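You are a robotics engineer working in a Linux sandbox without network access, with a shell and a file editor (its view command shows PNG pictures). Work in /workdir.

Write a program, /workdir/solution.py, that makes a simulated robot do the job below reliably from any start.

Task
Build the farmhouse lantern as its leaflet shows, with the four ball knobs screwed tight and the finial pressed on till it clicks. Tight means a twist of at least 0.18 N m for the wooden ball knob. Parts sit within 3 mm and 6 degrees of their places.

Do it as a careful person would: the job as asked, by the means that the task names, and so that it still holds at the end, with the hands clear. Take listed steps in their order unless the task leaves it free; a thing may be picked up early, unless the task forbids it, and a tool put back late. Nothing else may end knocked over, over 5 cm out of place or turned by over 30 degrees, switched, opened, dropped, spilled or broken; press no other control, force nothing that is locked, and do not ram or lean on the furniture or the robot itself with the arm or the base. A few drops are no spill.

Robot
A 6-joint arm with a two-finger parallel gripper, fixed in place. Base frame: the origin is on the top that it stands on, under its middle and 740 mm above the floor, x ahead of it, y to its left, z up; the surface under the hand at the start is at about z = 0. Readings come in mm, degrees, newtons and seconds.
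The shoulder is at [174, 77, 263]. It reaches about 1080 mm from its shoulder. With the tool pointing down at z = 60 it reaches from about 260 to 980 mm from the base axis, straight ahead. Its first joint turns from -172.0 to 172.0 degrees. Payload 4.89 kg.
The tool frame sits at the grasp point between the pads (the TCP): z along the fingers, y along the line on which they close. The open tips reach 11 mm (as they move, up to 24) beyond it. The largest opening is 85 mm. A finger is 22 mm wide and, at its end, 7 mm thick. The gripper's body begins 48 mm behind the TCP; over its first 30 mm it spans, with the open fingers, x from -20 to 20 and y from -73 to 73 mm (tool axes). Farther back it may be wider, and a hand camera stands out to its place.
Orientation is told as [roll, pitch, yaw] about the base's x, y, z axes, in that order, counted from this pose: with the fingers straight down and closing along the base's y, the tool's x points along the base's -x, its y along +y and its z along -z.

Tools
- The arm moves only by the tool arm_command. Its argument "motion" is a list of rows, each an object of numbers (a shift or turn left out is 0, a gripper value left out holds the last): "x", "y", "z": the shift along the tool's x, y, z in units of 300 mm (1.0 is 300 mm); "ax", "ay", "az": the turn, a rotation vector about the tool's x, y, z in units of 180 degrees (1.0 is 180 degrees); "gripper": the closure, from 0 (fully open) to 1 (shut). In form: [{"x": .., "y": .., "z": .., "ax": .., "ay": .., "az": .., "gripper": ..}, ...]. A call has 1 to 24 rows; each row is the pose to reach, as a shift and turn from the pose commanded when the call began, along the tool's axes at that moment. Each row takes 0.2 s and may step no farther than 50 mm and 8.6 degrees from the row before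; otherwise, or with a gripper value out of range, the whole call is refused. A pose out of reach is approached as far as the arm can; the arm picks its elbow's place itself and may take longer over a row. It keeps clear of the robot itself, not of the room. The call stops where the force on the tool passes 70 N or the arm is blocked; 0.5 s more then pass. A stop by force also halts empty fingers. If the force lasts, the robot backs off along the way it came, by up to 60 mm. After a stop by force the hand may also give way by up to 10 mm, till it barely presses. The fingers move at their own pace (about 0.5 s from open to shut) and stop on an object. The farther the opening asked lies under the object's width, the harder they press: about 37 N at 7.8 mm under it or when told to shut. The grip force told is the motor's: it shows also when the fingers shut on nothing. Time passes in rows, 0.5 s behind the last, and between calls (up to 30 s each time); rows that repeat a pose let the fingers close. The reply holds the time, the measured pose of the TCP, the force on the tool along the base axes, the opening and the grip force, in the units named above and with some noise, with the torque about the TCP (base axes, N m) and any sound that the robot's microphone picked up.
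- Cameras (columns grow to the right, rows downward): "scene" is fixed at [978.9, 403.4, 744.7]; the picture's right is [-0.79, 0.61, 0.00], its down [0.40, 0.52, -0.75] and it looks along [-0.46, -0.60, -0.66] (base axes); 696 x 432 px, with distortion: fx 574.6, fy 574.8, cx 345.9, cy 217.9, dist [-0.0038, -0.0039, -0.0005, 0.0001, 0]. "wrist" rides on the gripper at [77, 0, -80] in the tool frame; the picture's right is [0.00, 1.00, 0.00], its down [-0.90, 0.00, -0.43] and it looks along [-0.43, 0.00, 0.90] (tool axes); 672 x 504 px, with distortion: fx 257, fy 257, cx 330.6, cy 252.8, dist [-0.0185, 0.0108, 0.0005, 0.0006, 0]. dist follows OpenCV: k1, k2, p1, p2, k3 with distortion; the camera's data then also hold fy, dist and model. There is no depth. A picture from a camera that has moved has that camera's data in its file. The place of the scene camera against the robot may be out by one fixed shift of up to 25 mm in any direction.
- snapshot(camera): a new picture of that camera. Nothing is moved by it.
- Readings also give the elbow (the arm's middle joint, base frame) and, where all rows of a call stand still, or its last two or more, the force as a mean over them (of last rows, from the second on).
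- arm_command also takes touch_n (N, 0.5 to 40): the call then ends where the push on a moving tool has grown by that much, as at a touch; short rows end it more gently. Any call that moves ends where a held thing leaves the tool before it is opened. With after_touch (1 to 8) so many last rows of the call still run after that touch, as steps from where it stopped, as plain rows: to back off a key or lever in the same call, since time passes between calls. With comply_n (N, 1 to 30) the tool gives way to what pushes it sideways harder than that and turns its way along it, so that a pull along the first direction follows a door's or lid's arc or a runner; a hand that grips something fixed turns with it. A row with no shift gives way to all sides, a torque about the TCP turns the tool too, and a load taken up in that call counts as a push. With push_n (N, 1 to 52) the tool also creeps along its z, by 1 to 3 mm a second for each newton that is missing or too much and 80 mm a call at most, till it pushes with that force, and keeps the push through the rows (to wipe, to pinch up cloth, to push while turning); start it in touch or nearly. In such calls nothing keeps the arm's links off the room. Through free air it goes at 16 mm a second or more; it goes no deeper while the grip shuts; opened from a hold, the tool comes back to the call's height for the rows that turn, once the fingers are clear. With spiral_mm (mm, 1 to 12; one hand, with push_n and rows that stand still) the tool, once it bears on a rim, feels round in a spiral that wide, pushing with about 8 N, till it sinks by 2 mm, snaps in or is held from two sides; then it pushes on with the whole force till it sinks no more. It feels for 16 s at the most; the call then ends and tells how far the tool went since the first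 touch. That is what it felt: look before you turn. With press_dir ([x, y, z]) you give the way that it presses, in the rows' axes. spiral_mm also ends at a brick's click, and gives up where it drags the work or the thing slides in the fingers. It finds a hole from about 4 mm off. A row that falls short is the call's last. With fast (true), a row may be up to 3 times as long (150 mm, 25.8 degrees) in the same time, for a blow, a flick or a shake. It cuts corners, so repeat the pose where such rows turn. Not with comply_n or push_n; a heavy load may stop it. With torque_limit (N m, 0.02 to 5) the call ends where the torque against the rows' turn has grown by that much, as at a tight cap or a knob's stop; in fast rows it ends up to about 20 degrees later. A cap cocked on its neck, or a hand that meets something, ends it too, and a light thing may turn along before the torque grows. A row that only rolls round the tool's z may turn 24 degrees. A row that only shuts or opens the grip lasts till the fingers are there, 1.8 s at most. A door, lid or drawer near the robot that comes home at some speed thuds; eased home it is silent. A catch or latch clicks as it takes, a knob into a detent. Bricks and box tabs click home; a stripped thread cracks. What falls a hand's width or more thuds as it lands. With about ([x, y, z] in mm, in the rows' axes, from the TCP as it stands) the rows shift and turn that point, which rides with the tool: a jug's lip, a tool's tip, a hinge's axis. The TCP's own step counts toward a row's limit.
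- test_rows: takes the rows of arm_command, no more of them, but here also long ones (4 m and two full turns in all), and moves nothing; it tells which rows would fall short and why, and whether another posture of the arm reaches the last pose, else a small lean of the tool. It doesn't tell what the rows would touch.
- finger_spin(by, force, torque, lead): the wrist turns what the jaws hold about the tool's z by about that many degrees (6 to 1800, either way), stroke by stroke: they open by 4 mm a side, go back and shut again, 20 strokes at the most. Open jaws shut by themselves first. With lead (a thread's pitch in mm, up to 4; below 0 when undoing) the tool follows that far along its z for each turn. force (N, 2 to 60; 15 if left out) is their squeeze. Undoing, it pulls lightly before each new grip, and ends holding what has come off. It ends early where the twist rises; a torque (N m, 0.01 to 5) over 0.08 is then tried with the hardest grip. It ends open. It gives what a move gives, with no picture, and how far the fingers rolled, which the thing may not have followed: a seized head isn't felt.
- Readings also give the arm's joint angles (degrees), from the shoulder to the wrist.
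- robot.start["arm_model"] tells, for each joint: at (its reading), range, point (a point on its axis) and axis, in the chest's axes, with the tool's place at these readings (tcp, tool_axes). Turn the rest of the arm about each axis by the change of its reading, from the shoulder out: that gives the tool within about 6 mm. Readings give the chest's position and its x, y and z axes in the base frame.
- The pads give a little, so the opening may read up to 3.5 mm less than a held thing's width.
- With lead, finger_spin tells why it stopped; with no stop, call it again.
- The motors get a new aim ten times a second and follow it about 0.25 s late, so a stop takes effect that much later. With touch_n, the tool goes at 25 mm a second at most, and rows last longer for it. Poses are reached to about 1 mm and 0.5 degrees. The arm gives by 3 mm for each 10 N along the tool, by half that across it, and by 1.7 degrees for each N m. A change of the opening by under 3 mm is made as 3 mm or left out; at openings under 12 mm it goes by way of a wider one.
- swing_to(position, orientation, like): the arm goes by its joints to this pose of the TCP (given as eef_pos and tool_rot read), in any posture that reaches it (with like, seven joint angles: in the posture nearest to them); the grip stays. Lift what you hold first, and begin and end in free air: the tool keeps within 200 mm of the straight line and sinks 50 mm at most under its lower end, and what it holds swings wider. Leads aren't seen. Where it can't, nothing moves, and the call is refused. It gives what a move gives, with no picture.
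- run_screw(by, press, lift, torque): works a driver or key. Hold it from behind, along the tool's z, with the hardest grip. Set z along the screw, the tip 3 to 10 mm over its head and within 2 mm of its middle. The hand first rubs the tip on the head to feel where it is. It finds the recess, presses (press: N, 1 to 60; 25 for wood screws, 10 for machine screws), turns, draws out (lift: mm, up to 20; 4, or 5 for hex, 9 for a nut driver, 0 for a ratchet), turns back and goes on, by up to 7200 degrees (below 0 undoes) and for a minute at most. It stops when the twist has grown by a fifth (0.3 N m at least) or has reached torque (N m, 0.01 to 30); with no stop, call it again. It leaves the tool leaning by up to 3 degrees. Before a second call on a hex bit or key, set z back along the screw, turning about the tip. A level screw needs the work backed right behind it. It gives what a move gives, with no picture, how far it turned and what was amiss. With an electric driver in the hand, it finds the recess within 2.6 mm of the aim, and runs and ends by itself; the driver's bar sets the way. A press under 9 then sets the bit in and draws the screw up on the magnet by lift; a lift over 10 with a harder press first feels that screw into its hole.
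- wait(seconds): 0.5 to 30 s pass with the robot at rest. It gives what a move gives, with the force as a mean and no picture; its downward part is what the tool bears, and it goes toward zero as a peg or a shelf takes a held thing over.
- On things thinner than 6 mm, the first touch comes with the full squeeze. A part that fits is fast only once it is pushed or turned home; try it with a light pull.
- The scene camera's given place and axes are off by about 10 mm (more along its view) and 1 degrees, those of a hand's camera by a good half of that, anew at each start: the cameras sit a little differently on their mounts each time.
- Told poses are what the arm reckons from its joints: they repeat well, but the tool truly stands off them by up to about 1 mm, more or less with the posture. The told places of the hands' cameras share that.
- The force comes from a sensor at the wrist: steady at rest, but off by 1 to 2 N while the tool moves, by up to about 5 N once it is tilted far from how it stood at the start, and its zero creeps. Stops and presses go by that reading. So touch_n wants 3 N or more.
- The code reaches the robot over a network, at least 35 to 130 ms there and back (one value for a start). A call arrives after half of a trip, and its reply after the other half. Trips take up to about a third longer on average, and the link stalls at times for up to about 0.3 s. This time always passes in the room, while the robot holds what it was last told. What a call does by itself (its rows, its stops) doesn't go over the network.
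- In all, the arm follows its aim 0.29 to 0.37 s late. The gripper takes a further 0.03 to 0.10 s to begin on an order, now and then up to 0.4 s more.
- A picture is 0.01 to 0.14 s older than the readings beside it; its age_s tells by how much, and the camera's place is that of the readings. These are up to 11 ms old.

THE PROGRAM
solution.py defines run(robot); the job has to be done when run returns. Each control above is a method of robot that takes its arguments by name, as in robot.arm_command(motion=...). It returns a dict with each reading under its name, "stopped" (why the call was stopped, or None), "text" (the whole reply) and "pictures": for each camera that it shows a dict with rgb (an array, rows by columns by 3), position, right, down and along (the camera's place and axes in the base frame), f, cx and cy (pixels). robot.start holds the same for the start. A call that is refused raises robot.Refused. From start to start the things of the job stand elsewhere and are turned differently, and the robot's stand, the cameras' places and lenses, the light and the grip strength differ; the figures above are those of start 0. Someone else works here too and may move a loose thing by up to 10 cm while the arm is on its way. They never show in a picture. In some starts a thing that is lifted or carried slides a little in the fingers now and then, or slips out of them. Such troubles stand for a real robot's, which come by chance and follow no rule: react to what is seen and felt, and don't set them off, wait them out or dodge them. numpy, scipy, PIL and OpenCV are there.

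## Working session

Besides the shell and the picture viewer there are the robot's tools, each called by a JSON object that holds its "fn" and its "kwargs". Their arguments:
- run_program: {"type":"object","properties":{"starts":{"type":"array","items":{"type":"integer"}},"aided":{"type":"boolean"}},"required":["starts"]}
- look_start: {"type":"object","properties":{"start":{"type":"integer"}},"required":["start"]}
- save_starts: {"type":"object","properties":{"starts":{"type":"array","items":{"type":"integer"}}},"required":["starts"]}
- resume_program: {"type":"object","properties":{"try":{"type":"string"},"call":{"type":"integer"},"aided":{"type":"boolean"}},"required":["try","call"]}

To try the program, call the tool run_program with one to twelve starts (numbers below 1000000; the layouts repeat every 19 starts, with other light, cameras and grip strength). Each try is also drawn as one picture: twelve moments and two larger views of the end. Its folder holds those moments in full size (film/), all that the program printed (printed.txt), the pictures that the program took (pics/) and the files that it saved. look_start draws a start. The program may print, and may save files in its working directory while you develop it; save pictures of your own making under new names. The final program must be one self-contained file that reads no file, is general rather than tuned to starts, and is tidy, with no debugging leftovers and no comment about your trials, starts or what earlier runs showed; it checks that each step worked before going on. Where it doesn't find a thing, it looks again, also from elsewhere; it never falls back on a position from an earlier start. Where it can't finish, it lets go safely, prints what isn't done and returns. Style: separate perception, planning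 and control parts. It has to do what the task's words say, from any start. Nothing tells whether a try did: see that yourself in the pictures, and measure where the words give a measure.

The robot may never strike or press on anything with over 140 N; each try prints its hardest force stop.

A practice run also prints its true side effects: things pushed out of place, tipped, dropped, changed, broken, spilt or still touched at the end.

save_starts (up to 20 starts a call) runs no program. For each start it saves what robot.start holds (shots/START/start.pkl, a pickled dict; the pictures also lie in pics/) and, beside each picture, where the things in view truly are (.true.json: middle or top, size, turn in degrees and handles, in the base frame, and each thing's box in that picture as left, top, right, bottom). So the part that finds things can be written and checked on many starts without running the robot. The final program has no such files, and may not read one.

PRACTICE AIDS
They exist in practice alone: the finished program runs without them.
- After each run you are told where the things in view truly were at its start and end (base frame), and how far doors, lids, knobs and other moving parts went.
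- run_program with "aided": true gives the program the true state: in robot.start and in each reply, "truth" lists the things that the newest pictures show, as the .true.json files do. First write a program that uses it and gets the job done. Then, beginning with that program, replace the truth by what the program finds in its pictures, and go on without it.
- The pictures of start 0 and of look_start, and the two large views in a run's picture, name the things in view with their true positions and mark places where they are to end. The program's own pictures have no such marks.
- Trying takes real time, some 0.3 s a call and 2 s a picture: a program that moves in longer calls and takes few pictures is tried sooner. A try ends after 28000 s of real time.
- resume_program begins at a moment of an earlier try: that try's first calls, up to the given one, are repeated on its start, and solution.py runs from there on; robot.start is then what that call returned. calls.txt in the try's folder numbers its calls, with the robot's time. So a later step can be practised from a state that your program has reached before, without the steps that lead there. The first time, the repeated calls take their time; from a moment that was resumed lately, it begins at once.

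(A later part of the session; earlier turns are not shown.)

```bash
cd /workdir; d=$(ls -d runs/* | tail -1); grep -v "rows .* None *$" $d/log.txt | tail -n +23 | cut -c1-260 | head -150
```

```text
knob [681.  -15.8  13.4] tilt 8.9 hd -51.4 sc 0.48
[29] ===== cup [ 0.  0. 22.]
[33] pregrasp cup [ 482.4 -400.8   20.2] tilt 0.3 hd -47.2 sc 0.79 -> cup [ 481.9 -400.9   19.3] tilt 0.9 hd -47.2 sc 0.64
[38] sight held 0.59 [ 0.26  0.26 25.68] [ 0.33  0.26 -0.08] [-0.11  0.08  0.  ] base 0.70 [-0.25 -0.28  0.11] [ 0.06 -0.17 -0.05]
[39] offset above [ 0.05  0.12 11.18] 0
[40] rows 4 None {'touch_n': 5} [ 436.6 -245.7   56.1] err [ 0.05  0.23  0.78 -0.08 -0.02 -0.02] F [0.4, 0.0, 1.0] op 58.0 stopped in row 4: the force on the tool changed by as much as was asked; the commanded pose now lies on the row's line, as far along as t
[40] left -0.72 rise 7.0 [ 0.06  0.2  -0.72]
[43] placed 0.73 [ 0.07  0.11 -0.74] 0.52
[43] ===== candle [ 0.   0.  34.5]
[45] pregrasp candle [ 392.3 -401.2   51.4] tilt 0.5 hd 83.3 sc 0.71 -> candle [ 392.2 -401.3   51.3] tilt 0.3 hd 83.3 sc 0.69
[50] sight held 0.53 [-0.47  0.13 65.83] [0.01 0.13 0.04] [-0.1  -0.19 -0.  ] base 0.80 [ 0.14 -0.04 -0.19] [0.05 0.01 0.07]
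[51] offset above [-0.16 -0.4  13.22] 0
[52] rows 4 None {'touch_n': 5} [ 437.  -246.3  109. ] err [ 0.05 -0.13  1.22 -0.18  0.04 -0.19] F [0.7, -0.3, 0.7] op 50.0 stopped in row 4: the force on the tool changed by as much as was asked; the commanded pose now lies on the row's line, as far along as 
[52] left -0.28 rise 9.5 [ 0.01 -0.33 -0.28]
[55] placed 0.66 [ 0.27 -0.26  0.38] 0.28
[55] ===== rail [ 0. 50. 22.]
[57] pregrasp rail [ 273.8 -216.5   16.8] tilt 0.4 hd 4.5 sc 0.89 -> rail [ 273.7 -216.8   16.6] tilt 0.5 hd 4.6 sc 0.88
[62] sight held 0.88 [-0.33  0.17 28.26] [-0.27  0.17 -0.2 ] [ 0.03 -0.02 -0.01] base 0.80 [ 0.1  -0.11  0.24] [ 0.06  0.05 -0.19]
[63] offset above [ -0.     0.19 160.74] 81.0
[64] left 79.84 rise 156.0 [ 0.05 -0.31 79.84]
[67] placed 0.88 [-0.14  0.14 -0.73] 0.36
[67] ===== rail [  0. -50.  22.]
[69] pregrasp rail [ 621.6 -217.5   16.7] tilt 0.7 hd 177.2 sc 0.89 -> rail [ 621.8 -217.6   16.7] tilt 0.7 hd 177.2 sc 0.88
[74] sight held 0.87 [-0.2   0.16 27.22] [ 0.23  0.16 -0.27] [0.07 0.17 0.06] base 0.77 [ 0.06 -0.03  0.08] [-0.13 -0.02  0.22]
[75] offset above [ -0.42   0.42 160.02] 84.0
[76] left 82.62 rise 156.0 [-0.19 -0.19 82.62]
[79] placed 0.87 [-0.27 -0.15  0.08] 0.26
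[79] ===== rail [-50.   0.  36.]
[81] pregrasp rail [ 621.8 -274.6   16.6] tilt 0.8 hd 176.2 sc 0.90 -> rail [ 622.  -274.6   16.7] tilt 0.9 hd 176.2 sc 0.88
[87] sight held 0.86 [-0.21  0.16 27.56] [-0.4   0.16 -0.25] [ 0.04 -0.01  0.03] base 0.80 [0.09 0.42 0.03] [-0.14  0.14 -0.05]
[88] offset above [  0.35  -0.21 146.44] 69.0
[89] left 67.34 rise 142.0 [-0.06 -0.32 67.34]
[92] placed 0.86 [ 0.4  -0.32 -0.47] 0.81
[92] ===== rail [50. -0. 36.]
[94] pregrasp rail [ 662.1 -357.4   16.7] tilt 0.8 hd 43.4 sc 0.93 -> rail [ 662.2 -357.2   16.8] tilt 0.8 hd 43.4 sc 0.88
[99] sight held 0.90 [-0.12  0.07 27.87] [ 0.1   0.07 -0.17] [-0.02 -0.08 -0.07] base 0.75 [-0.25  0.29 -0.72] [-0.04 -0.22 -0.02]
[100] offset above [ -0.66   0.1  146.07] 69.0
[101] left 67.47 rise 142.0 [-0.31  0.18 67.47]
[104] placed 0.86 [0.01 0.1  0.35] 0.48
[104] ===== spindle [50. 50. 50.]
[106] pregrasp spindle [ 322.3 -435.4   49.5] tilt 0.0 hd 56.0 sc 0.76 -> spindle [ 322.5 -435.3   49.5] tilt 0.1 hd 56.0 sc 0.74
[111] sight held 0.71 [ 0.45 -0.29 87.61] [ 0.11 -0.29 -0.  ] [ 0.35  0.41 -0.  ] base 0.77 [ 0.15  0.05 -0.19] [-0.05  0.02  0.09]
[112] offset above [ -0.12  -0.36 132.04] 0
[114] rows 6 None {'touch_n': 5} [ 487.2 -195.5  147.1] err [ 0.38  0.29  2.64  0.13 -0.07 -0.23] F [0.7, 0.0, 1.0] op 23.9 stopped in row 6: the force on the tool changed by as much as was asked; the commanded pose now lies on the row's line, as far along as 
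[114] left 1.14 rise 128.0 [0.5  0.47 1.14]
[117] placed 0.77 [0.13 0.29 1.67] 0.23
[117] ===== spindle [-50.  50.  50.]
[119] pregrasp spindle [ 552.1 -442.7   49.8] tilt 0.2 hd 34.5 sc 0.73 -> spindle [ 552.3 -442.4   49.7] tilt 0.1 hd 34.5 sc 0.80
[124] sight held 0.70 [-0.02 -0.39 87.58] [ 0.06 -0.39 -0.19] [ 0.44  0.14 -0.  ] base 0.80 [-0.06 -0.19 -0.26] [ 0.09  0.12 -0.14]
[125] offset above [ -0.31   0.09 132.18] 0
[127] rows 6 None {'touch_n': 5} [ 387.1 -196.6  147.1] err [ 0.27 -0.34  3.08 -0.1   0.02  0.  ] F [0.6, -0.3, 0.5] op 23.6 stopped in row 6: the force on the tool changed by as much as was asked; the commanded pose now lies on the row's line, as far along as
[127] left 1.58 rise 128.0 [ 0.24 -0.5   1.58]
[130] placed 0.77 [ 0.24 -0.1   1.49] 0.17
[130] ===== spindle [-50. -50.  50.]
[132] pregrasp spindle [ 653.2 -450.5   49.7] tilt 0.1 hd 7.9 sc 0.78 -> spindle [ 653.4 -450.2   49.7] tilt 0.1 hd 7.9 sc 0.77
[137] sight held 0.78 [ 0.13  0.54 87.51] [-0.19  0.54  0.03] [-0.28  0.33  0.  ] base 0.77 [0.6  0.4  0.11] [ 0.07  0.03 -0.  ]
[138] offset above [ -0.54   0.1  132.42] 0
[140] rows 6 None {'touch_n': 5} [ 387.2 -296.1  147. ] err [-0.19 -0.14  2.72 -0.05 -0.29  0.  ] F [0.3, -0.2, 1.5] op 23.9 stopped in row 6: the force on the tool changed by as much as was asked; the commanded pose now lies on the row's line, as far along as
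[140] left 1.22 rise 128.0 [ 0.25 -0.22  1.22]
[143] placed 0.82 [ 0.37 -0.36  1.9 ] 0.14
[143] ===== spindle [ 50. -50.  50.]
[145] pregrasp spindle [ 228.2 -455.9   49.5] tilt 0.4 hd 50.3 sc 0.78 -> spindle [ 228.4 -455.5   49.5] tilt 0.2 hd 50.3 sc 0.74
[150] sight held 0.72 [-0.17 -0.01 87.32] [-0.04 -0.01 -0.02] [ 0.12 -0.19  0.  ] base 0.74 [-0.32 -0.19 -0.  ] [ 0.   -0.06  0.19]
[151] offset above [ -0.26   0.32 132.11] 0
[153] rows 6 None {'touch_n': 5} [ 487.4 -295.6  146.8] err [ 0.02 -0.17  2.61 -0.09  0.04  0.31] F [0.6, 0.2, 1.9] op 23.6 stopped in row 6: the force on the tool changed by as much as was asked; the commanded pose now lies on the row's line, as far along as 
[153] left 1.11 rise 128.0 [-0.04 -0.3   1.11]
[156] placed 0.80 [-0.05 -0.15  1.52] 0.13
[156] ===== rail [-50.   0. 130.]
[158] pregrasp rail [ 247.1 -371.6   16.4] tilt 0.5 hd 177.1 sc 0.89 -> rail [ 247.2 -371.5   16.5] tilt 0.5 hd 177.0 sc 0.87
[163] sight held 0.86 [ 0.07  0.17 27.17] [ 0.    0.17 -0.15] [-0.01 -0.01  0.07] base 0.78 [-0.15 -0.41  0.6 ] [ 0.16  0.15 -0.06]
[164] offset above [ 0.12 -0.12 52.35] 0.0
[165] rows 12 None {'touch_n': 5} [ 386.8 -247.1  167. ] err [ 0.29 -0.82  2.45  0.1   0.04 -0.19] F [0.3, 0.6, 1.6] op 23.9 stopped in row 12: the force on the tool changed by as much as was asked; the commanded pose now lies on the row's line, as far along a
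[165] left 0.95 rise 48.0 [-0.76 -0.26  0.95]
[168] placed 0.85 [-0.32  0.07  0.82] 0.14
[168] ===== rail [ 50.  -0. 130.]
[170] pregrasp rail [ 756.6 -172.1   16.6] tilt 0.2 hd 177.2 sc 0.90 -> rail [ 756.5 -171.9   16.7] tilt 0.3 hd 177.2 sc 0.88
[175] sight held 0.85 [ 0.34  0.14 29.67] [-0.14  0.14  1.67] [ 0.06  0.15 -0.02] base 0.58 [ 0.38  0.65 -1.09] [-0.34 -0.05  0.06]
[176] offset above [ 0.41  0.05 52.9 ] 0.0
[177] rows 12 None {'touch_n': 5} [ 487.1 -245.3  169.8] err [ 0.19  0.2   3.9   0.21 -0.15  0.34] F [0.4, -0.1, 1.4] op 23.9 stopped in row 12: the force on the tool changed by as much as was asked; the commanded pose now lies on the row's line, as far along 
[177] left 2.4 rise 48.0 [ 0.29 -0.27  2.4 ]
[180] placed 0.86 [ 0.16 -0.03  2.19] 0.21
[180] ===== rail [  0.  50. 144.]
[182] pregrasp rail [  97.1 -317.9   16.6] tilt 0.8 hd 164.2 sc 0.91 -> rail [  97.  -318.2   16.5] tilt 0.9 hd 164.1 sc 0.85
[184] rows 5 None {'touch_n': 5} [  97.  -317.1   63.3] err [-0.01  0.8  26.31  0.07  0.08  0.07] F [0.5, 0.2, 0.8] op 42.8 None ["out of reach, approached as far as the arm can: row 2 (row 2: the arm would meet the robot's body; short by 9.0 mm and 0.0 degree
[185] END real 170.55 cpu 34.22
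```

View /workdir/runs/010_start4/film.png

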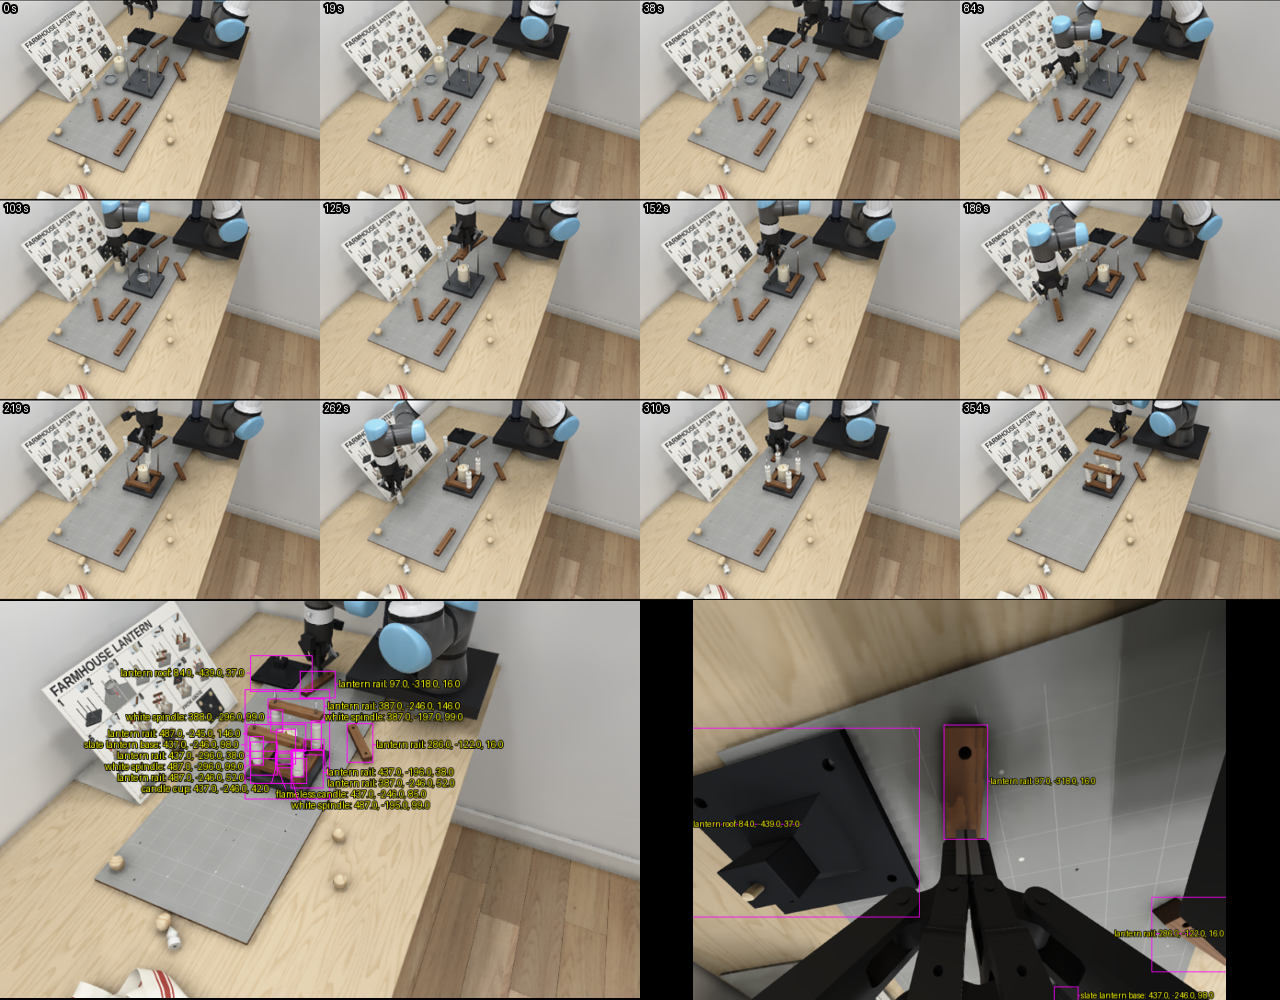

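```bash
cd /workdir
d=runs/010_start4; tail -4 $d/log.txt | cut -c1-900; grep "^\[40\] rows" $d/log.txt | cut -c100-900; grep -c "sound\|thud" $d/log.txt; grep "\['" $d/log.txt | sed 's/.*\[\x27/[/' | cut -c1-150 | sort | uniq -c | sort -rn | head; python - <<'E'
import pickle
s,c=pickle.load(open('/workdir/runs/010_start4/calls.pkl','rb'))
print(c[183][2]['text']);print(c[64][2]['text'])
E
```

```text
[183] rows 3 None {} [  97.2 -317.3   71.9] err [ 0.11  0.08 -0.08  0.07  0.08  0.07] F [0.4, 0.2, 0.4] op 42.8 None 
[184] rows 5 None {'touch_n': 5} [  97.  -317.1   63.3] err [-0.01  0.8  26.31  0.07  0.08  0.07] F [0.5, 0.2, 0.8] op 42.8 None ["out of reach, approached as far as the arm can: row 2 (row 2: the arm would meet the robot's body; short by 9.0 mm and 0.0 degrees)"]
[185] rows 2 0 {} [  97.  -317.2   63.3] err [ 0.  -0.1  0.   0.   0.   0. ] F [0.4, 0.3, 0.7] op 0.0 None 
[185] END real 170.55 cpu 34.22
[0.4, 0.0, 1.0] op 58.0 stopped in row 4: the force on the tool changed by as much as was asked; the commanded pose now lies on the row's line, as far along as the tool got ["stopped in row 4: the force on the tool changed by as much as was asked; the commanded pose now lies on the row's line, as far along as the tool got"]
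0
clock: 352.6
eef_pos: [97.0, -317.1, 63.3]
tool_rot: [-0.8, 0.0, -15.8]
force: [0.5, 0.2, 0.8]
moment: [-0.07, 0.06, 0.01]
opening: 42.8
finger_force: 0.0
joint angles: [-108.2, 10.6, 0.0, 153.4, 164.8, 89.9, -92.4]
elbow: [42.0, -77.1, 681.0]
out of reach, approached as far as the arm can: row 2 (row 2: the arm would meet the robot's body; short by 9.0 mm and 0.0 degrees)
joints allow a turn about the tool's z of: [260.0, -80.0]
chest position: [-0.1, -0.0, 262.9]
chest axes: [[1.0, 0.0, 0.0], [0.0, 1.0, 0.0], [0.0, 0.0, 1.0]]
clock: 132.3
eef_pos: [437.0, -196.4, 139.4]
tool_rot: [-0.3, 0.0, -179.8]
force: [0.4, -0.4, 0.5]
mean force: [0.29, -0.46, 0.63]
moment: [0.04, 0.06, 0.03]
opening: 34.8
finger_force: 0.1
joint angles: [-46.0, 7.4, 0.0, 133.1, 140.3, 89.8, 133.8]
elbow: [103.0, -35.0, 685.0]
joints allow a turn about the tool's z of: [40.0, -310.0]
chest position: [-0.1, -0.0, 262.9]
chest axes: [[1.0, 0.0, 0.0], [0.0, 1.0, 0.0], [0.0, 0.0, 1.0]]
```

```bash
cd /workdir && wc -l src/*.py dev/*.py && ls runs | tail -30
```

```text
  102 src/00_head.py
   38 src/10_shapes.py
  162 src/11_solids.py
  105 src/12_kit.py
  149 src/20_camera.py
  111 src/21_fit.py
  139 src/22_search.py
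   64 src/23_fixtures.py
  150 src/30_room.py
  167 src/31_plans.py
   67 src/40_arm.py
  131 src/50_job.py
   49 dev/ba0.py
   42 dev/base0.py
    5 dev/build.py
   33 dev/debug.py
   48 dev/lib.py
   40 dev/meas.py
   34 dev/meas2.py
    5 dev/t1.py
   10 dev/t2.py
   19 dev/t3.py
   21 dev/t4.py
   14 dev/t5.py
   23 dev/t6.py
   19 dev/t7.py
   27 dev/t8.py
 1774 total
002_start0
003_start4
004_start18
005_start1
006_start0
006_start2
006_start3
006_start4
006_start5
006_start6
006_start7
006_start8
006_start9
007_start10
007_start11
007_start12
007_start13
007_start14
007_start15
007_start16
007_start17
007_start18
008_start12
009_start4
010_start4
```

```bash
cd /workdir && cat src/00_head.py src/10_shapes.py src/11_solids.py src/12_kit.py
```

```text
"""Builds the farmhouse lantern as its leaflet shows.

The file has five parts: geometry, the kit's shapes, perception, planning and control; the job itself comes last.
Lengths are in mm, angles in degrees, forces in newtons.
"""
import functools
import itertools
from dataclasses import dataclass, field

import cv2
import numpy as np
from scipy import ndimage
from scipy.optimize import least_squares
from scipy.spatial import ConvexHull, cKDTree
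from scipy.spatial.transform import Rotation


class Trouble(Exception):
    """A step did not go as planned."""


# ======================================================================================================================
# Geometry: poses are 4 x 4 matrices
# ======================================================================================================================

EX, EY, EZ = np.eye(3)
FINGERS_DOWN = np.diag([-1.0, 1.0, -1.0])


def unit(v):
    v = np.asarray(v, float)
    return v / np.maximum(np.linalg.norm(v, axis=-1, keepdims=True), 1e-9)


def spin(axis, degrees=1.0):
    return cv2.Rodrigues(np.radians(np.asarray(axis, float) * degrees))[0]


def turn_of(rot):
    return Rotation.from_matrix(rot[:3, :3]).as_rotvec(degrees=True)


def pose(place=(0, 0, 0), rot=None):
    out = np.eye(4)
    out[:3, 3] = place
    if rot is not None:
        out[:3, :3] = rot
    return out


def inv(frame):
    return pose(-frame[:3, :3].T @ frame[:3, 3], frame[:3, :3].T)


def apply(frame, points):
    return np.asarray(points, float) @ frame[:3, :3].T + frame[:3, 3]


def shifted(frame, by):
    return pose(frame[:3, 3] + by, frame[:3, :3])


def nudged(frame, step):
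    """The frame shifted by step[:3] and turned about its origin by step[3:]."""
    return pose(frame[:3, 3] + step[:3], spin(step[3:]) @ frame[:3, :3])


def angle_between(a, b):
    return float(np.degrees(np.arccos(np.clip(unit(a) @ unit(b), -1, 1))))


def align(a, b):
    """The least rotation that takes direction a to direction b."""
    axis = np.cross(a, b)
    if np.linalg.norm(axis) < 1e-9:
        axis = np.cross(a, EX if abs(unit(a)[0]) < 0.9 else EY)
    return spin(unit(axis), angle_between(a, b))


def heading(v):
    return float(np.degrees(np.arctan2(v[1], v[0])))


def level(degrees):
    return spin(EZ, degrees)[:, 0]


def wrap(degrees):
    return (degrees + 180.0) % 360.0 - 180.0


def hand_down(yaw, lean=0.0):
    """The hand's attitude with the camera looking towards yaw; a positive lean points the fingers back from there."""
    return spin(EZ, yaw) @ spin(EY, lean) @ FINGERS_DOWN


def hand_yaw(frame):
    return heading(frame[:3, 1]) - 90.0


def box_corners(low, high):
    return np.array(list(itertools.product(*zip(low, high))), float)


# ======================================================================================================================
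# Shapes of the hand and of the kit
# ======================================================================================================================

CAMERA_PLACE = (77.0, 0.0, -80.0)
FULL_OPENING = 85.3


def tip_reach(opening):
    """How far the finger tips stand out beyond the TCP."""
    return np.sqrt(57.0 ** 2 - (opening / 2 - 4.5) ** 2) - 32.0


def finger_blocks(opening):
    """Corner points of convex blocks that hold the fingers and the palm, in the tool's frame."""
    inner, tip = opening / 2, tip_reach(opening)
    knuckle = np.interp(opening, [0, 25, 85], [-68, -72, -95])
    outlines = [(11.5, [(inner, tip), (inner + 8, tip), (inner + 12, tip - 8), (inner + 13, tip - 39), (inner, tip - 39)]),
                (15.0, [(inner, tip - 38), (inner + 14, tip - 37), (inner + 33, tip - 47), (inner + 30, tip - 58),
                        (inner, tip - 58)]),
                (20.0, [(inner, tip - 55), (inner + 14, tip - 50), (20, -90), (5, -85)]),
                (15.0, [(inner + 16, tip - 50), (inner + 33, tip - 47), (71, knuckle), (50, knuckle)])]
    blocks = [np.array([(x, side * y, z) for y, z in outline for x in (-half, half)])
              for half, outline in outlines for side in (-1, 1)]
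    blocks.append(np.vstack([box_corners((-16, -20, -48), (16, 20, -56)), box_corners((-21, -42, -75), (21, 42, -95))]))
    return blocks


@functools.lru_cache(maxsize=None)
def hand_hulls(opening):
    """The whole hand as convex hulls: their corners, and the planes of each."""
    body = [(39 * np.cos(angle), 39 * np.sin(angle), z) for angle in np.radians(range(0, 360, 30)) for z in (-95, -170)]
    blocks = finger_blocks(opening) + [np.array(body), box_corners((-57, -19, -131), (-30, 19, -82)),
                                       np.vstack([box_corners((63, -23, -121), (100, 23, -82)),
                                                  box_corners((30, -23, -135), (38, 23, -120))])]
    return np.vstack(blocks), [np.unique(ConvexHull(block).equations.round(4), axis=0) for block in blocks]


class Lathe:
    """A turned solid about an upright axis; its profile (radius, height) runs from the foot's middle to the top's."""

    def __init__(self, profile, at=(0.0, 0.0), spacing=2.0):
        self.profile = np.array(profile, float)
        self.at = np.array([*at, 0.0])
        self.spacing = spacing
        self.runs = np.diff(self.profile, axis=0)
        self.normals = unit(self.runs)[:, ::-1] * (1, -1)

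    def distance(self, points):
        local = points - self.at
        flat = np.stack([np.hypot(local[..., 0], local[..., 1]), local[..., 2]], -1)[..., None, :] - self.profile[:-1]
        share = np.clip((flat * self.runs).sum(-1) / (self.runs ** 2).sum(-1), 0, 1)
        gap = np.linalg.norm(flat - share[..., None] * self.runs, axis=-1).min(-1)
        rise = flat[..., 1] / np.where(self.runs[:, 1] == 0, 1e-9, self.runs[:, 1])
        crossings = ((rise >= 0) & (rise < 1) & (flat[..., 0] < rise * self.runs[:, 0])).sum(-1)
        return np.where(crossings % 2 == 1, -gap, gap)

    def surface(self, spacing):
        rings = [start + run * share for start, run in zip(self.profile, self.runs)
                 for share in np.arange(0, 1, spacing / np.linalg.norm(run))]
        return self.at + [(radius * np.cos(angle), radius * np.sin(angle), height) for radius, height in rings
                          for angle in np.linspace(0, 2 * np.pi, int(6.3 * radius / spacing) + 2)[1:]]

    def edges(self, eye):
        """Points and tangents of the outline and the sharp rims, as seen from the eye."""
        eye = eye - self.at
        reach, bearing = np.hypot(*eye[:2]), np.arctan2(eye[1], eye[0])
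        points, tangents = [], []
        for start, run, normal in zip(self.profile, self.runs, self.normals):
            cosine = (start[0] - normal[1] / normal[0] * (eye[2] - start[1])) / reach if abs(normal[0]) > 0.1 else 2.0
            if abs(cosine) < 0.98:
                count = int(np.clip(np.linalg.norm(run) / self.spacing, 1, 30))
                line = start + run * ((np.arange(count) + 0.5) / count)[:, None]
                for angle in bearing + np.arccos(cosine) * np.array([-1, 1]):
                    plane = np.array([[np.cos(angle), np.sin(angle), 0], EZ])
                    points.append(line @ plane)
                    tangents.append(np.tile(unit(run) @ plane, (count, 1)))
        for (radius, height), below, above in zip(self.profile[1:], self.normals, self.normals[1:]):
            if below[0] * above[1] - below[1] * above[0] <= 0 or radius < 1:
                continue
            angles = np.linspace(0, 2 * np.pi, int(np.clip(6.3 * radius / self.spacing, 12, 48)), endpoint=False)
            out = np.c_[np.cos(angles), np.sin(angles), 0 * angles]
            facing = [n[0] * (out @ eye - radius) + n[1] * (eye[2] - height) > 0 for n in (below, above)]
            shown = facing[0] | facing[1] if below @ above < 0.4 else facing[0] ^ facing[1]
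            points.append((radius * out + height * EZ)[shown])
            tangents.append(np.cross(EZ, out)[shown])
        return np.vstack(points) + self.at, np.vstack(tangents)


class Block:
    """A box, or a box that narrows upwards."""

    def __init__(self, foot, low, high, top=None, spacing=4.0):
        signs = np.array([(1, 1), (-1, 1), (-1, -1), (1, -1)]) / 2
        self.corners = np.vstack([np.c_[signs * foot, [low] * 4], np.c_[signs * (top or foot), [high] * 4]])
        faces = [(3, 2, 1, 0), (4, 5, 6, 7)] + [(k, (k + 1) % 4, 4 + (k + 1) % 4, 4 + k) for k in range(4)]
        self.faces = corners = self.corners[np.array(faces)]
        self.normals = unit(np.cross(corners[:, 1] - corners[:, 0], corners[:, 2] - corners[:, 1]))
        self.offsets = (self.normals * corners[:, 0]).sum(1)
        points, tangents, sides = [], [], []
        for (i, first), (j, second) in itertools.combinations(enumerate(faces), 2):
            shared = sorted(set(first) & set(second))
            if len(shared) == 2:
                a, b = self.corners[shared]
                count = max(int(np.linalg.norm(b - a) / spacing), 1)
                points += list(a + (b - a) * ((np.arange(count) + 0.5) / count)[:, None])
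                tangents += [unit(b - a)] * count
                sides += [(i, j)] * count
        self.points, self.tangents, self.sides = np.array(points), np.array(tangents), np.array(sides)

    def distance(self, points):
        beyond = points @ self.normals.T - self.offsets
        return np.linalg.norm(np.maximum(beyond, 0), axis=-1) + np.minimum(beyond.max(-1), 0)

    def surface(self, spacing):
        def count(a, b):
            return int(np.linalg.norm(b - a) / spacing) + 2

        return np.vstack([np.linspace(*np.linspace((a, d), (b, c), count(a, b), axis=1), count(a, d)).reshape(-1, 3)
                          for a, b, c, d in self.faces])

    def edges(self, eye):
        shown = (self.normals @ eye > self.offsets)[self.sides].any(1)
        return self.points[shown], self.tangents[shown]


class Bore:
    """The mouth of a hole in a level face that looks up (+1) or down (-1)."""

    def __init__(self, place, radius, facing):
        angles = np.linspace(0, 2 * np.pi, 20, endpoint=False)
        out = np.c_[np.cos(angles), np.sin(angles), 0 * angles]
        self.place, self.facing = np.array(place, float), facing
        self.points, self.tangents = self.place + radius * out, np.cross(EZ, out)

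    def edges(self, eye):
        count = len(self.points) if unit(eye - self.place)[2] * self.facing > 0.25 else 0
        return self.points[:count], self.tangents[:count]


@dataclass(eq=False)
class Shape:
    name: str
    solids: list
    bores: list
    height: float
    radius: float
    tone: tuple               # as View.tones gives it

    def surface(self):
        return np.vstack([solid.surface(4.0) for solid in self.solids])

    def resembles(self, tones):
        return np.nan_to_num(np.exp(-0.5 * (((tones - self.tone) / (0.35, 0.07, 0.07)) ** 2).sum(-1)))

    def distance(self, points):
        return np.min([solid.distance(points) for solid in self.solids], axis=0)

    def edges(self, eye):
        points, tangents = zip(*(piece.edges(eye) for piece in self.solids + self.bores))
        return np.vstack(points), np.vstack(tangents)


@dataclass(eq=False)
class Part:
    """A shape at a pose; the shape's origin is the middle of its foot."""
    shape: Shape
    pose: np.ndarray
    score: float = 0.0

    @property
    def axis(self):
        return self.pose[:3, 2]

    @property
    def middle(self):
        return self.at(self.shape.height / 2)

    @property
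    def surface(self):
        return apply(self.pose, self.shape.surface)

    def at(self, height, x=0.0, y=0.0):
        return apply(self.pose, (x, y, height))

    def moved(self, frame):
        return Part(self.shape, frame @ self.pose, self.score)

    def distance(self, points):
        """Distance from the part's surface; it is exact only within 40 mm."""
        local = apply(inv(self.pose), points)
        out = np.maximum(np.hypot(local[..., 0], local[..., 1]) - self.shape.radius,
                         np.maximum(-local[..., 2], local[..., 2] - self.shape.height))
        near = out < 40
        if near.any():
            out[near] = self.shape.distance(local[near])
        return out


ROD_OFFSET, ROD_TOP, SLAB_TOP, STUD_TOP, BORE = 50.0, 178.0, 22.0, 29.0, 3.65
CUP_FLOOR, ROOF_PLATE, ROOF_SEAT = 12.5, 8.0, 48.0
ROD_PLACES = [(x * ROD_OFFSET, y * ROD_OFFSET) for x, y in ((1, 1), (-1, 1), (-1, -1), (1, -1))]

BASE = Shape("base",
             [Block((149.7, 149.7), 4, SLAB_TOP, spacing=5),
              Lathe([(0, SLAB_TOP), (3.9, SLAB_TOP), (3.9, STUD_TOP - 1), (2.9, STUD_TOP), (0, STUD_TOP)])]
             + [Lathe([(0, SLAB_TOP), (2.8, SLAB_TOP), (2.8, ROD_TOP - 1), (2, ROD_TOP), (0, ROD_TOP)], at, 4)
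                for at in ROD_PLACES], [], ROD_TOP, 107, (-0.5, -0.02, -0.05))
CUP = Shape("cup", [Lathe([(0, 0), (28.8, 0), (28.8, 21.5), (25.7, 21.5), (25.7, CUP_FLOOR), (0, CUP_FLOOR)])],
            [Bore((0, 0, CUP_FLOOR), 25.5, 1)], 22, 30, (0.1, -0.02, -0.03))
CANDLE = Shape("candle", [Lathe([(0, 0), (24.9, 0), (24.9, 69.6), (20.2, 69.6), (19, 66), (0, 66)], spacing=3),
                          Lathe([(0, 66), (1.5, 68), (3.3, 73), (0, 84)])], [], 84, 25, (0.25, 0.03, 0.09))
RAIL = Shape("rail", [Block((127.8, 23.8), 0, 13.9)],
             [Bore((x, 0, z), BORE, up) for x in (-ROD_OFFSET, ROD_OFFSET) for z, up in ((0, -1), (13.9, 1))],
             14, 66, (-0.4, 0.27, 0.27))
SPINDLE = Shape("spindle",
                [Lathe([(0, 0), (12, 0), (12, 12), (9.5, 15), (12, 20), (12, 60), (9.5, 65), (12, 68), (12, 80), (0, 80)])],
                [Bore((0, 0, 0), 3.45, -1), Bore((0, 0, 80), 3.45, 1)], 80, 12, (0.25, 0.0, 0.0))
ROOF = Shape("roof",
             [Block((133.8, 133.8), 0, ROOF_PLATE), Block((70, 70), ROOF_PLATE, 26, (32, 32), spacing=9),
              Block((32, 32), 26, ROOF_SEAT), Lathe([(0, ROOF_SEAT), (2.8, ROOF_SEAT), (2.8, 55), (2, 56), (0, 56)])],
             [Bore((*at, ROOF_PLATE), BORE, 1) for at in ROD_PLACES], 56, 95, (-1.4, -0.02, -0.06))
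KNOB = Shape("knob", [Lathe([(0, 0), (9.9, 0), (9.9, 2.5), (13.9, 8), (13.9, 20.3), (9.2, 25.9), (5.6, 29.5), (0, 29.5)])],
             [Bore((0, 0, 0), 3.15, -1)], 30, 14, (0.1, 0.1, 0.17))
FINIAL = Shape("finial", [Lathe([(0, 0), (11, 0), (11, 12), (7, 16), (10.5, 22.5), (9.7, 25.5), (0.5, 42.4), (0, 42.4)])],
               [Bore((0, 0, 0), 3.1, -1)], 42, 11, (0.25, 0.0, 0.0))
KIT = {BASE: 1, ROOF: 1, RAIL: 8, CANDLE: 1, CUP: 1, SPINDLE: 4, FINIAL: 1, KNOB: 4}

FLOORS = (0.0, 9.0)               # the table's top and the mat's
TABLE_TONE = (0.04, 0.10, 0.165)


@dataclass(eq=False)
class Rest:
    """A way in which a shape can lie on a level floor."""
    shape: Shape
    roll: float               # about the shape's x axis, from upright
    lift: float               # of its middle over the floor
    mark: float               # height of its plainest outline
    width: float              # of its narrow side, seen from above
    yaws: tuple = (0,)

    def part(self, place, floor, yaw):
        rot = spin(EZ, yaw) @ spin(EX, self.roll)
        return Part(self.shape, pose(np.array([*place, floor + self.lift]) - rot[:, 2] * self.shape.height / 2, rot))


RESTS = [Rest(BASE, 0, 89, SLAB_TOP, 150, range(0, 90, 3)),
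         Rest(ROOF, 0, 28, ROOF_PLATE, 134, range(0, 90, 3)),
         Rest(RAIL, 0, 7, 14, 24, range(0, 180, 4)),
         Rest(RAIL, 90, 12, 24, 14, range(0, 180, 4)),
         Rest(CANDLE, 0, 42, 70, 50),
         Rest(CANDLE, 90, 25, 25, 50, range(0, 360, 12)),
         Rest(CUP, 0, 11, 21, 58),
         Rest(SPINDLE, 0, 40, 80, 24),
         Rest(SPINDLE, 90, 12, 12, 24, range(0, 180, 9)),
         Rest(FINIAL, 90, 11, 11, 22, range(0, 360, 15)),
         Rest(FINIAL, 0, 21, 12, 22),
         Rest(KNOB, 0, 15, 14, 28),
         Rest(KNOB, 90, 14, 14, 28, range(0, 360, 30))]


@dataclass
class Grip:
    """How a part is taken."""
    width: float
    tips: float               # height of the finger tips over its foot, when it stands
    turns: range              # the hand's possible turns about its axis
    waist: float = None       # where along its axis it is taken, when it lies


ROUND = range(0, 360, 15)
GRIPS = {CUP: Grip(57.6, 6, ROUND, 14), CANDLE: Grip(50, 44, ROUND, 40), SPINDLE: Grip(24, 63, ROUND, 45),
         KNOB: Grip(28, 10, ROUND, 16), FINIAL: Grip(22, 4, ROUND, 13.5),
         RAIL: Grip(24, 3, range(0, 360, 180)), ROOF: Grip(32, 29, range(0, 360, 90))}


@dataclass
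class Step:
    """One part of the lantern, with its seat in the base's frame."""
    shape: Shape
    seat: np.ndarray
    entry: float              # height of its foot where it meets what guides it
    view_from: tuple          # where it is held, from there and in the hand's axes, to look at both


def leaflet_steps():
    def rails(height, turn):
        return [Step(RAIL, pose(rot=spin(EZ, turn)) @ pose((0, side * ROD_OFFSET, height)), ROD_TOP, (0, 28, -22))
                for side in (1, -1)]

    spindles = SLAB_TOP + 2 * RAIL.height
    upper = spindles + SPINDLE.height
    roof = upper + 2 * RAIL.height
    return [Step(CUP, pose((0, 0, SLAB_TOP)), STUD_TOP, (0, 0, -75)),
            Step(CANDLE, pose((0, 0, SLAB_TOP + CUP_FLOOR)), SLAB_TOP + CUP.height, (0, 0, -55)),
            *rails(SLAB_TOP, 0), *rails(SLAB_TOP + RAIL.height, 90),
            *(Step(SPINDLE, pose((*place, spindles)), ROD_TOP, (0, 0, -45)) for place in ROD_PLACES),
            *rails(upper, 90), *rails(upper + RAIL.height, 0),
            Step(ROOF, pose((0, 0, roof)), ROD_TOP, (-40, 0, -22)),
            *(Step(KNOB, pose((*place, roof + ROOF_PLATE)), ROD_TOP, (0, 0, -32)) for place in ROD_PLACES),
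            Step(FINIAL, pose((0, 0, roof + ROOF_SEAT)), roof + ROOF.height, (0, 0, -28))]
```

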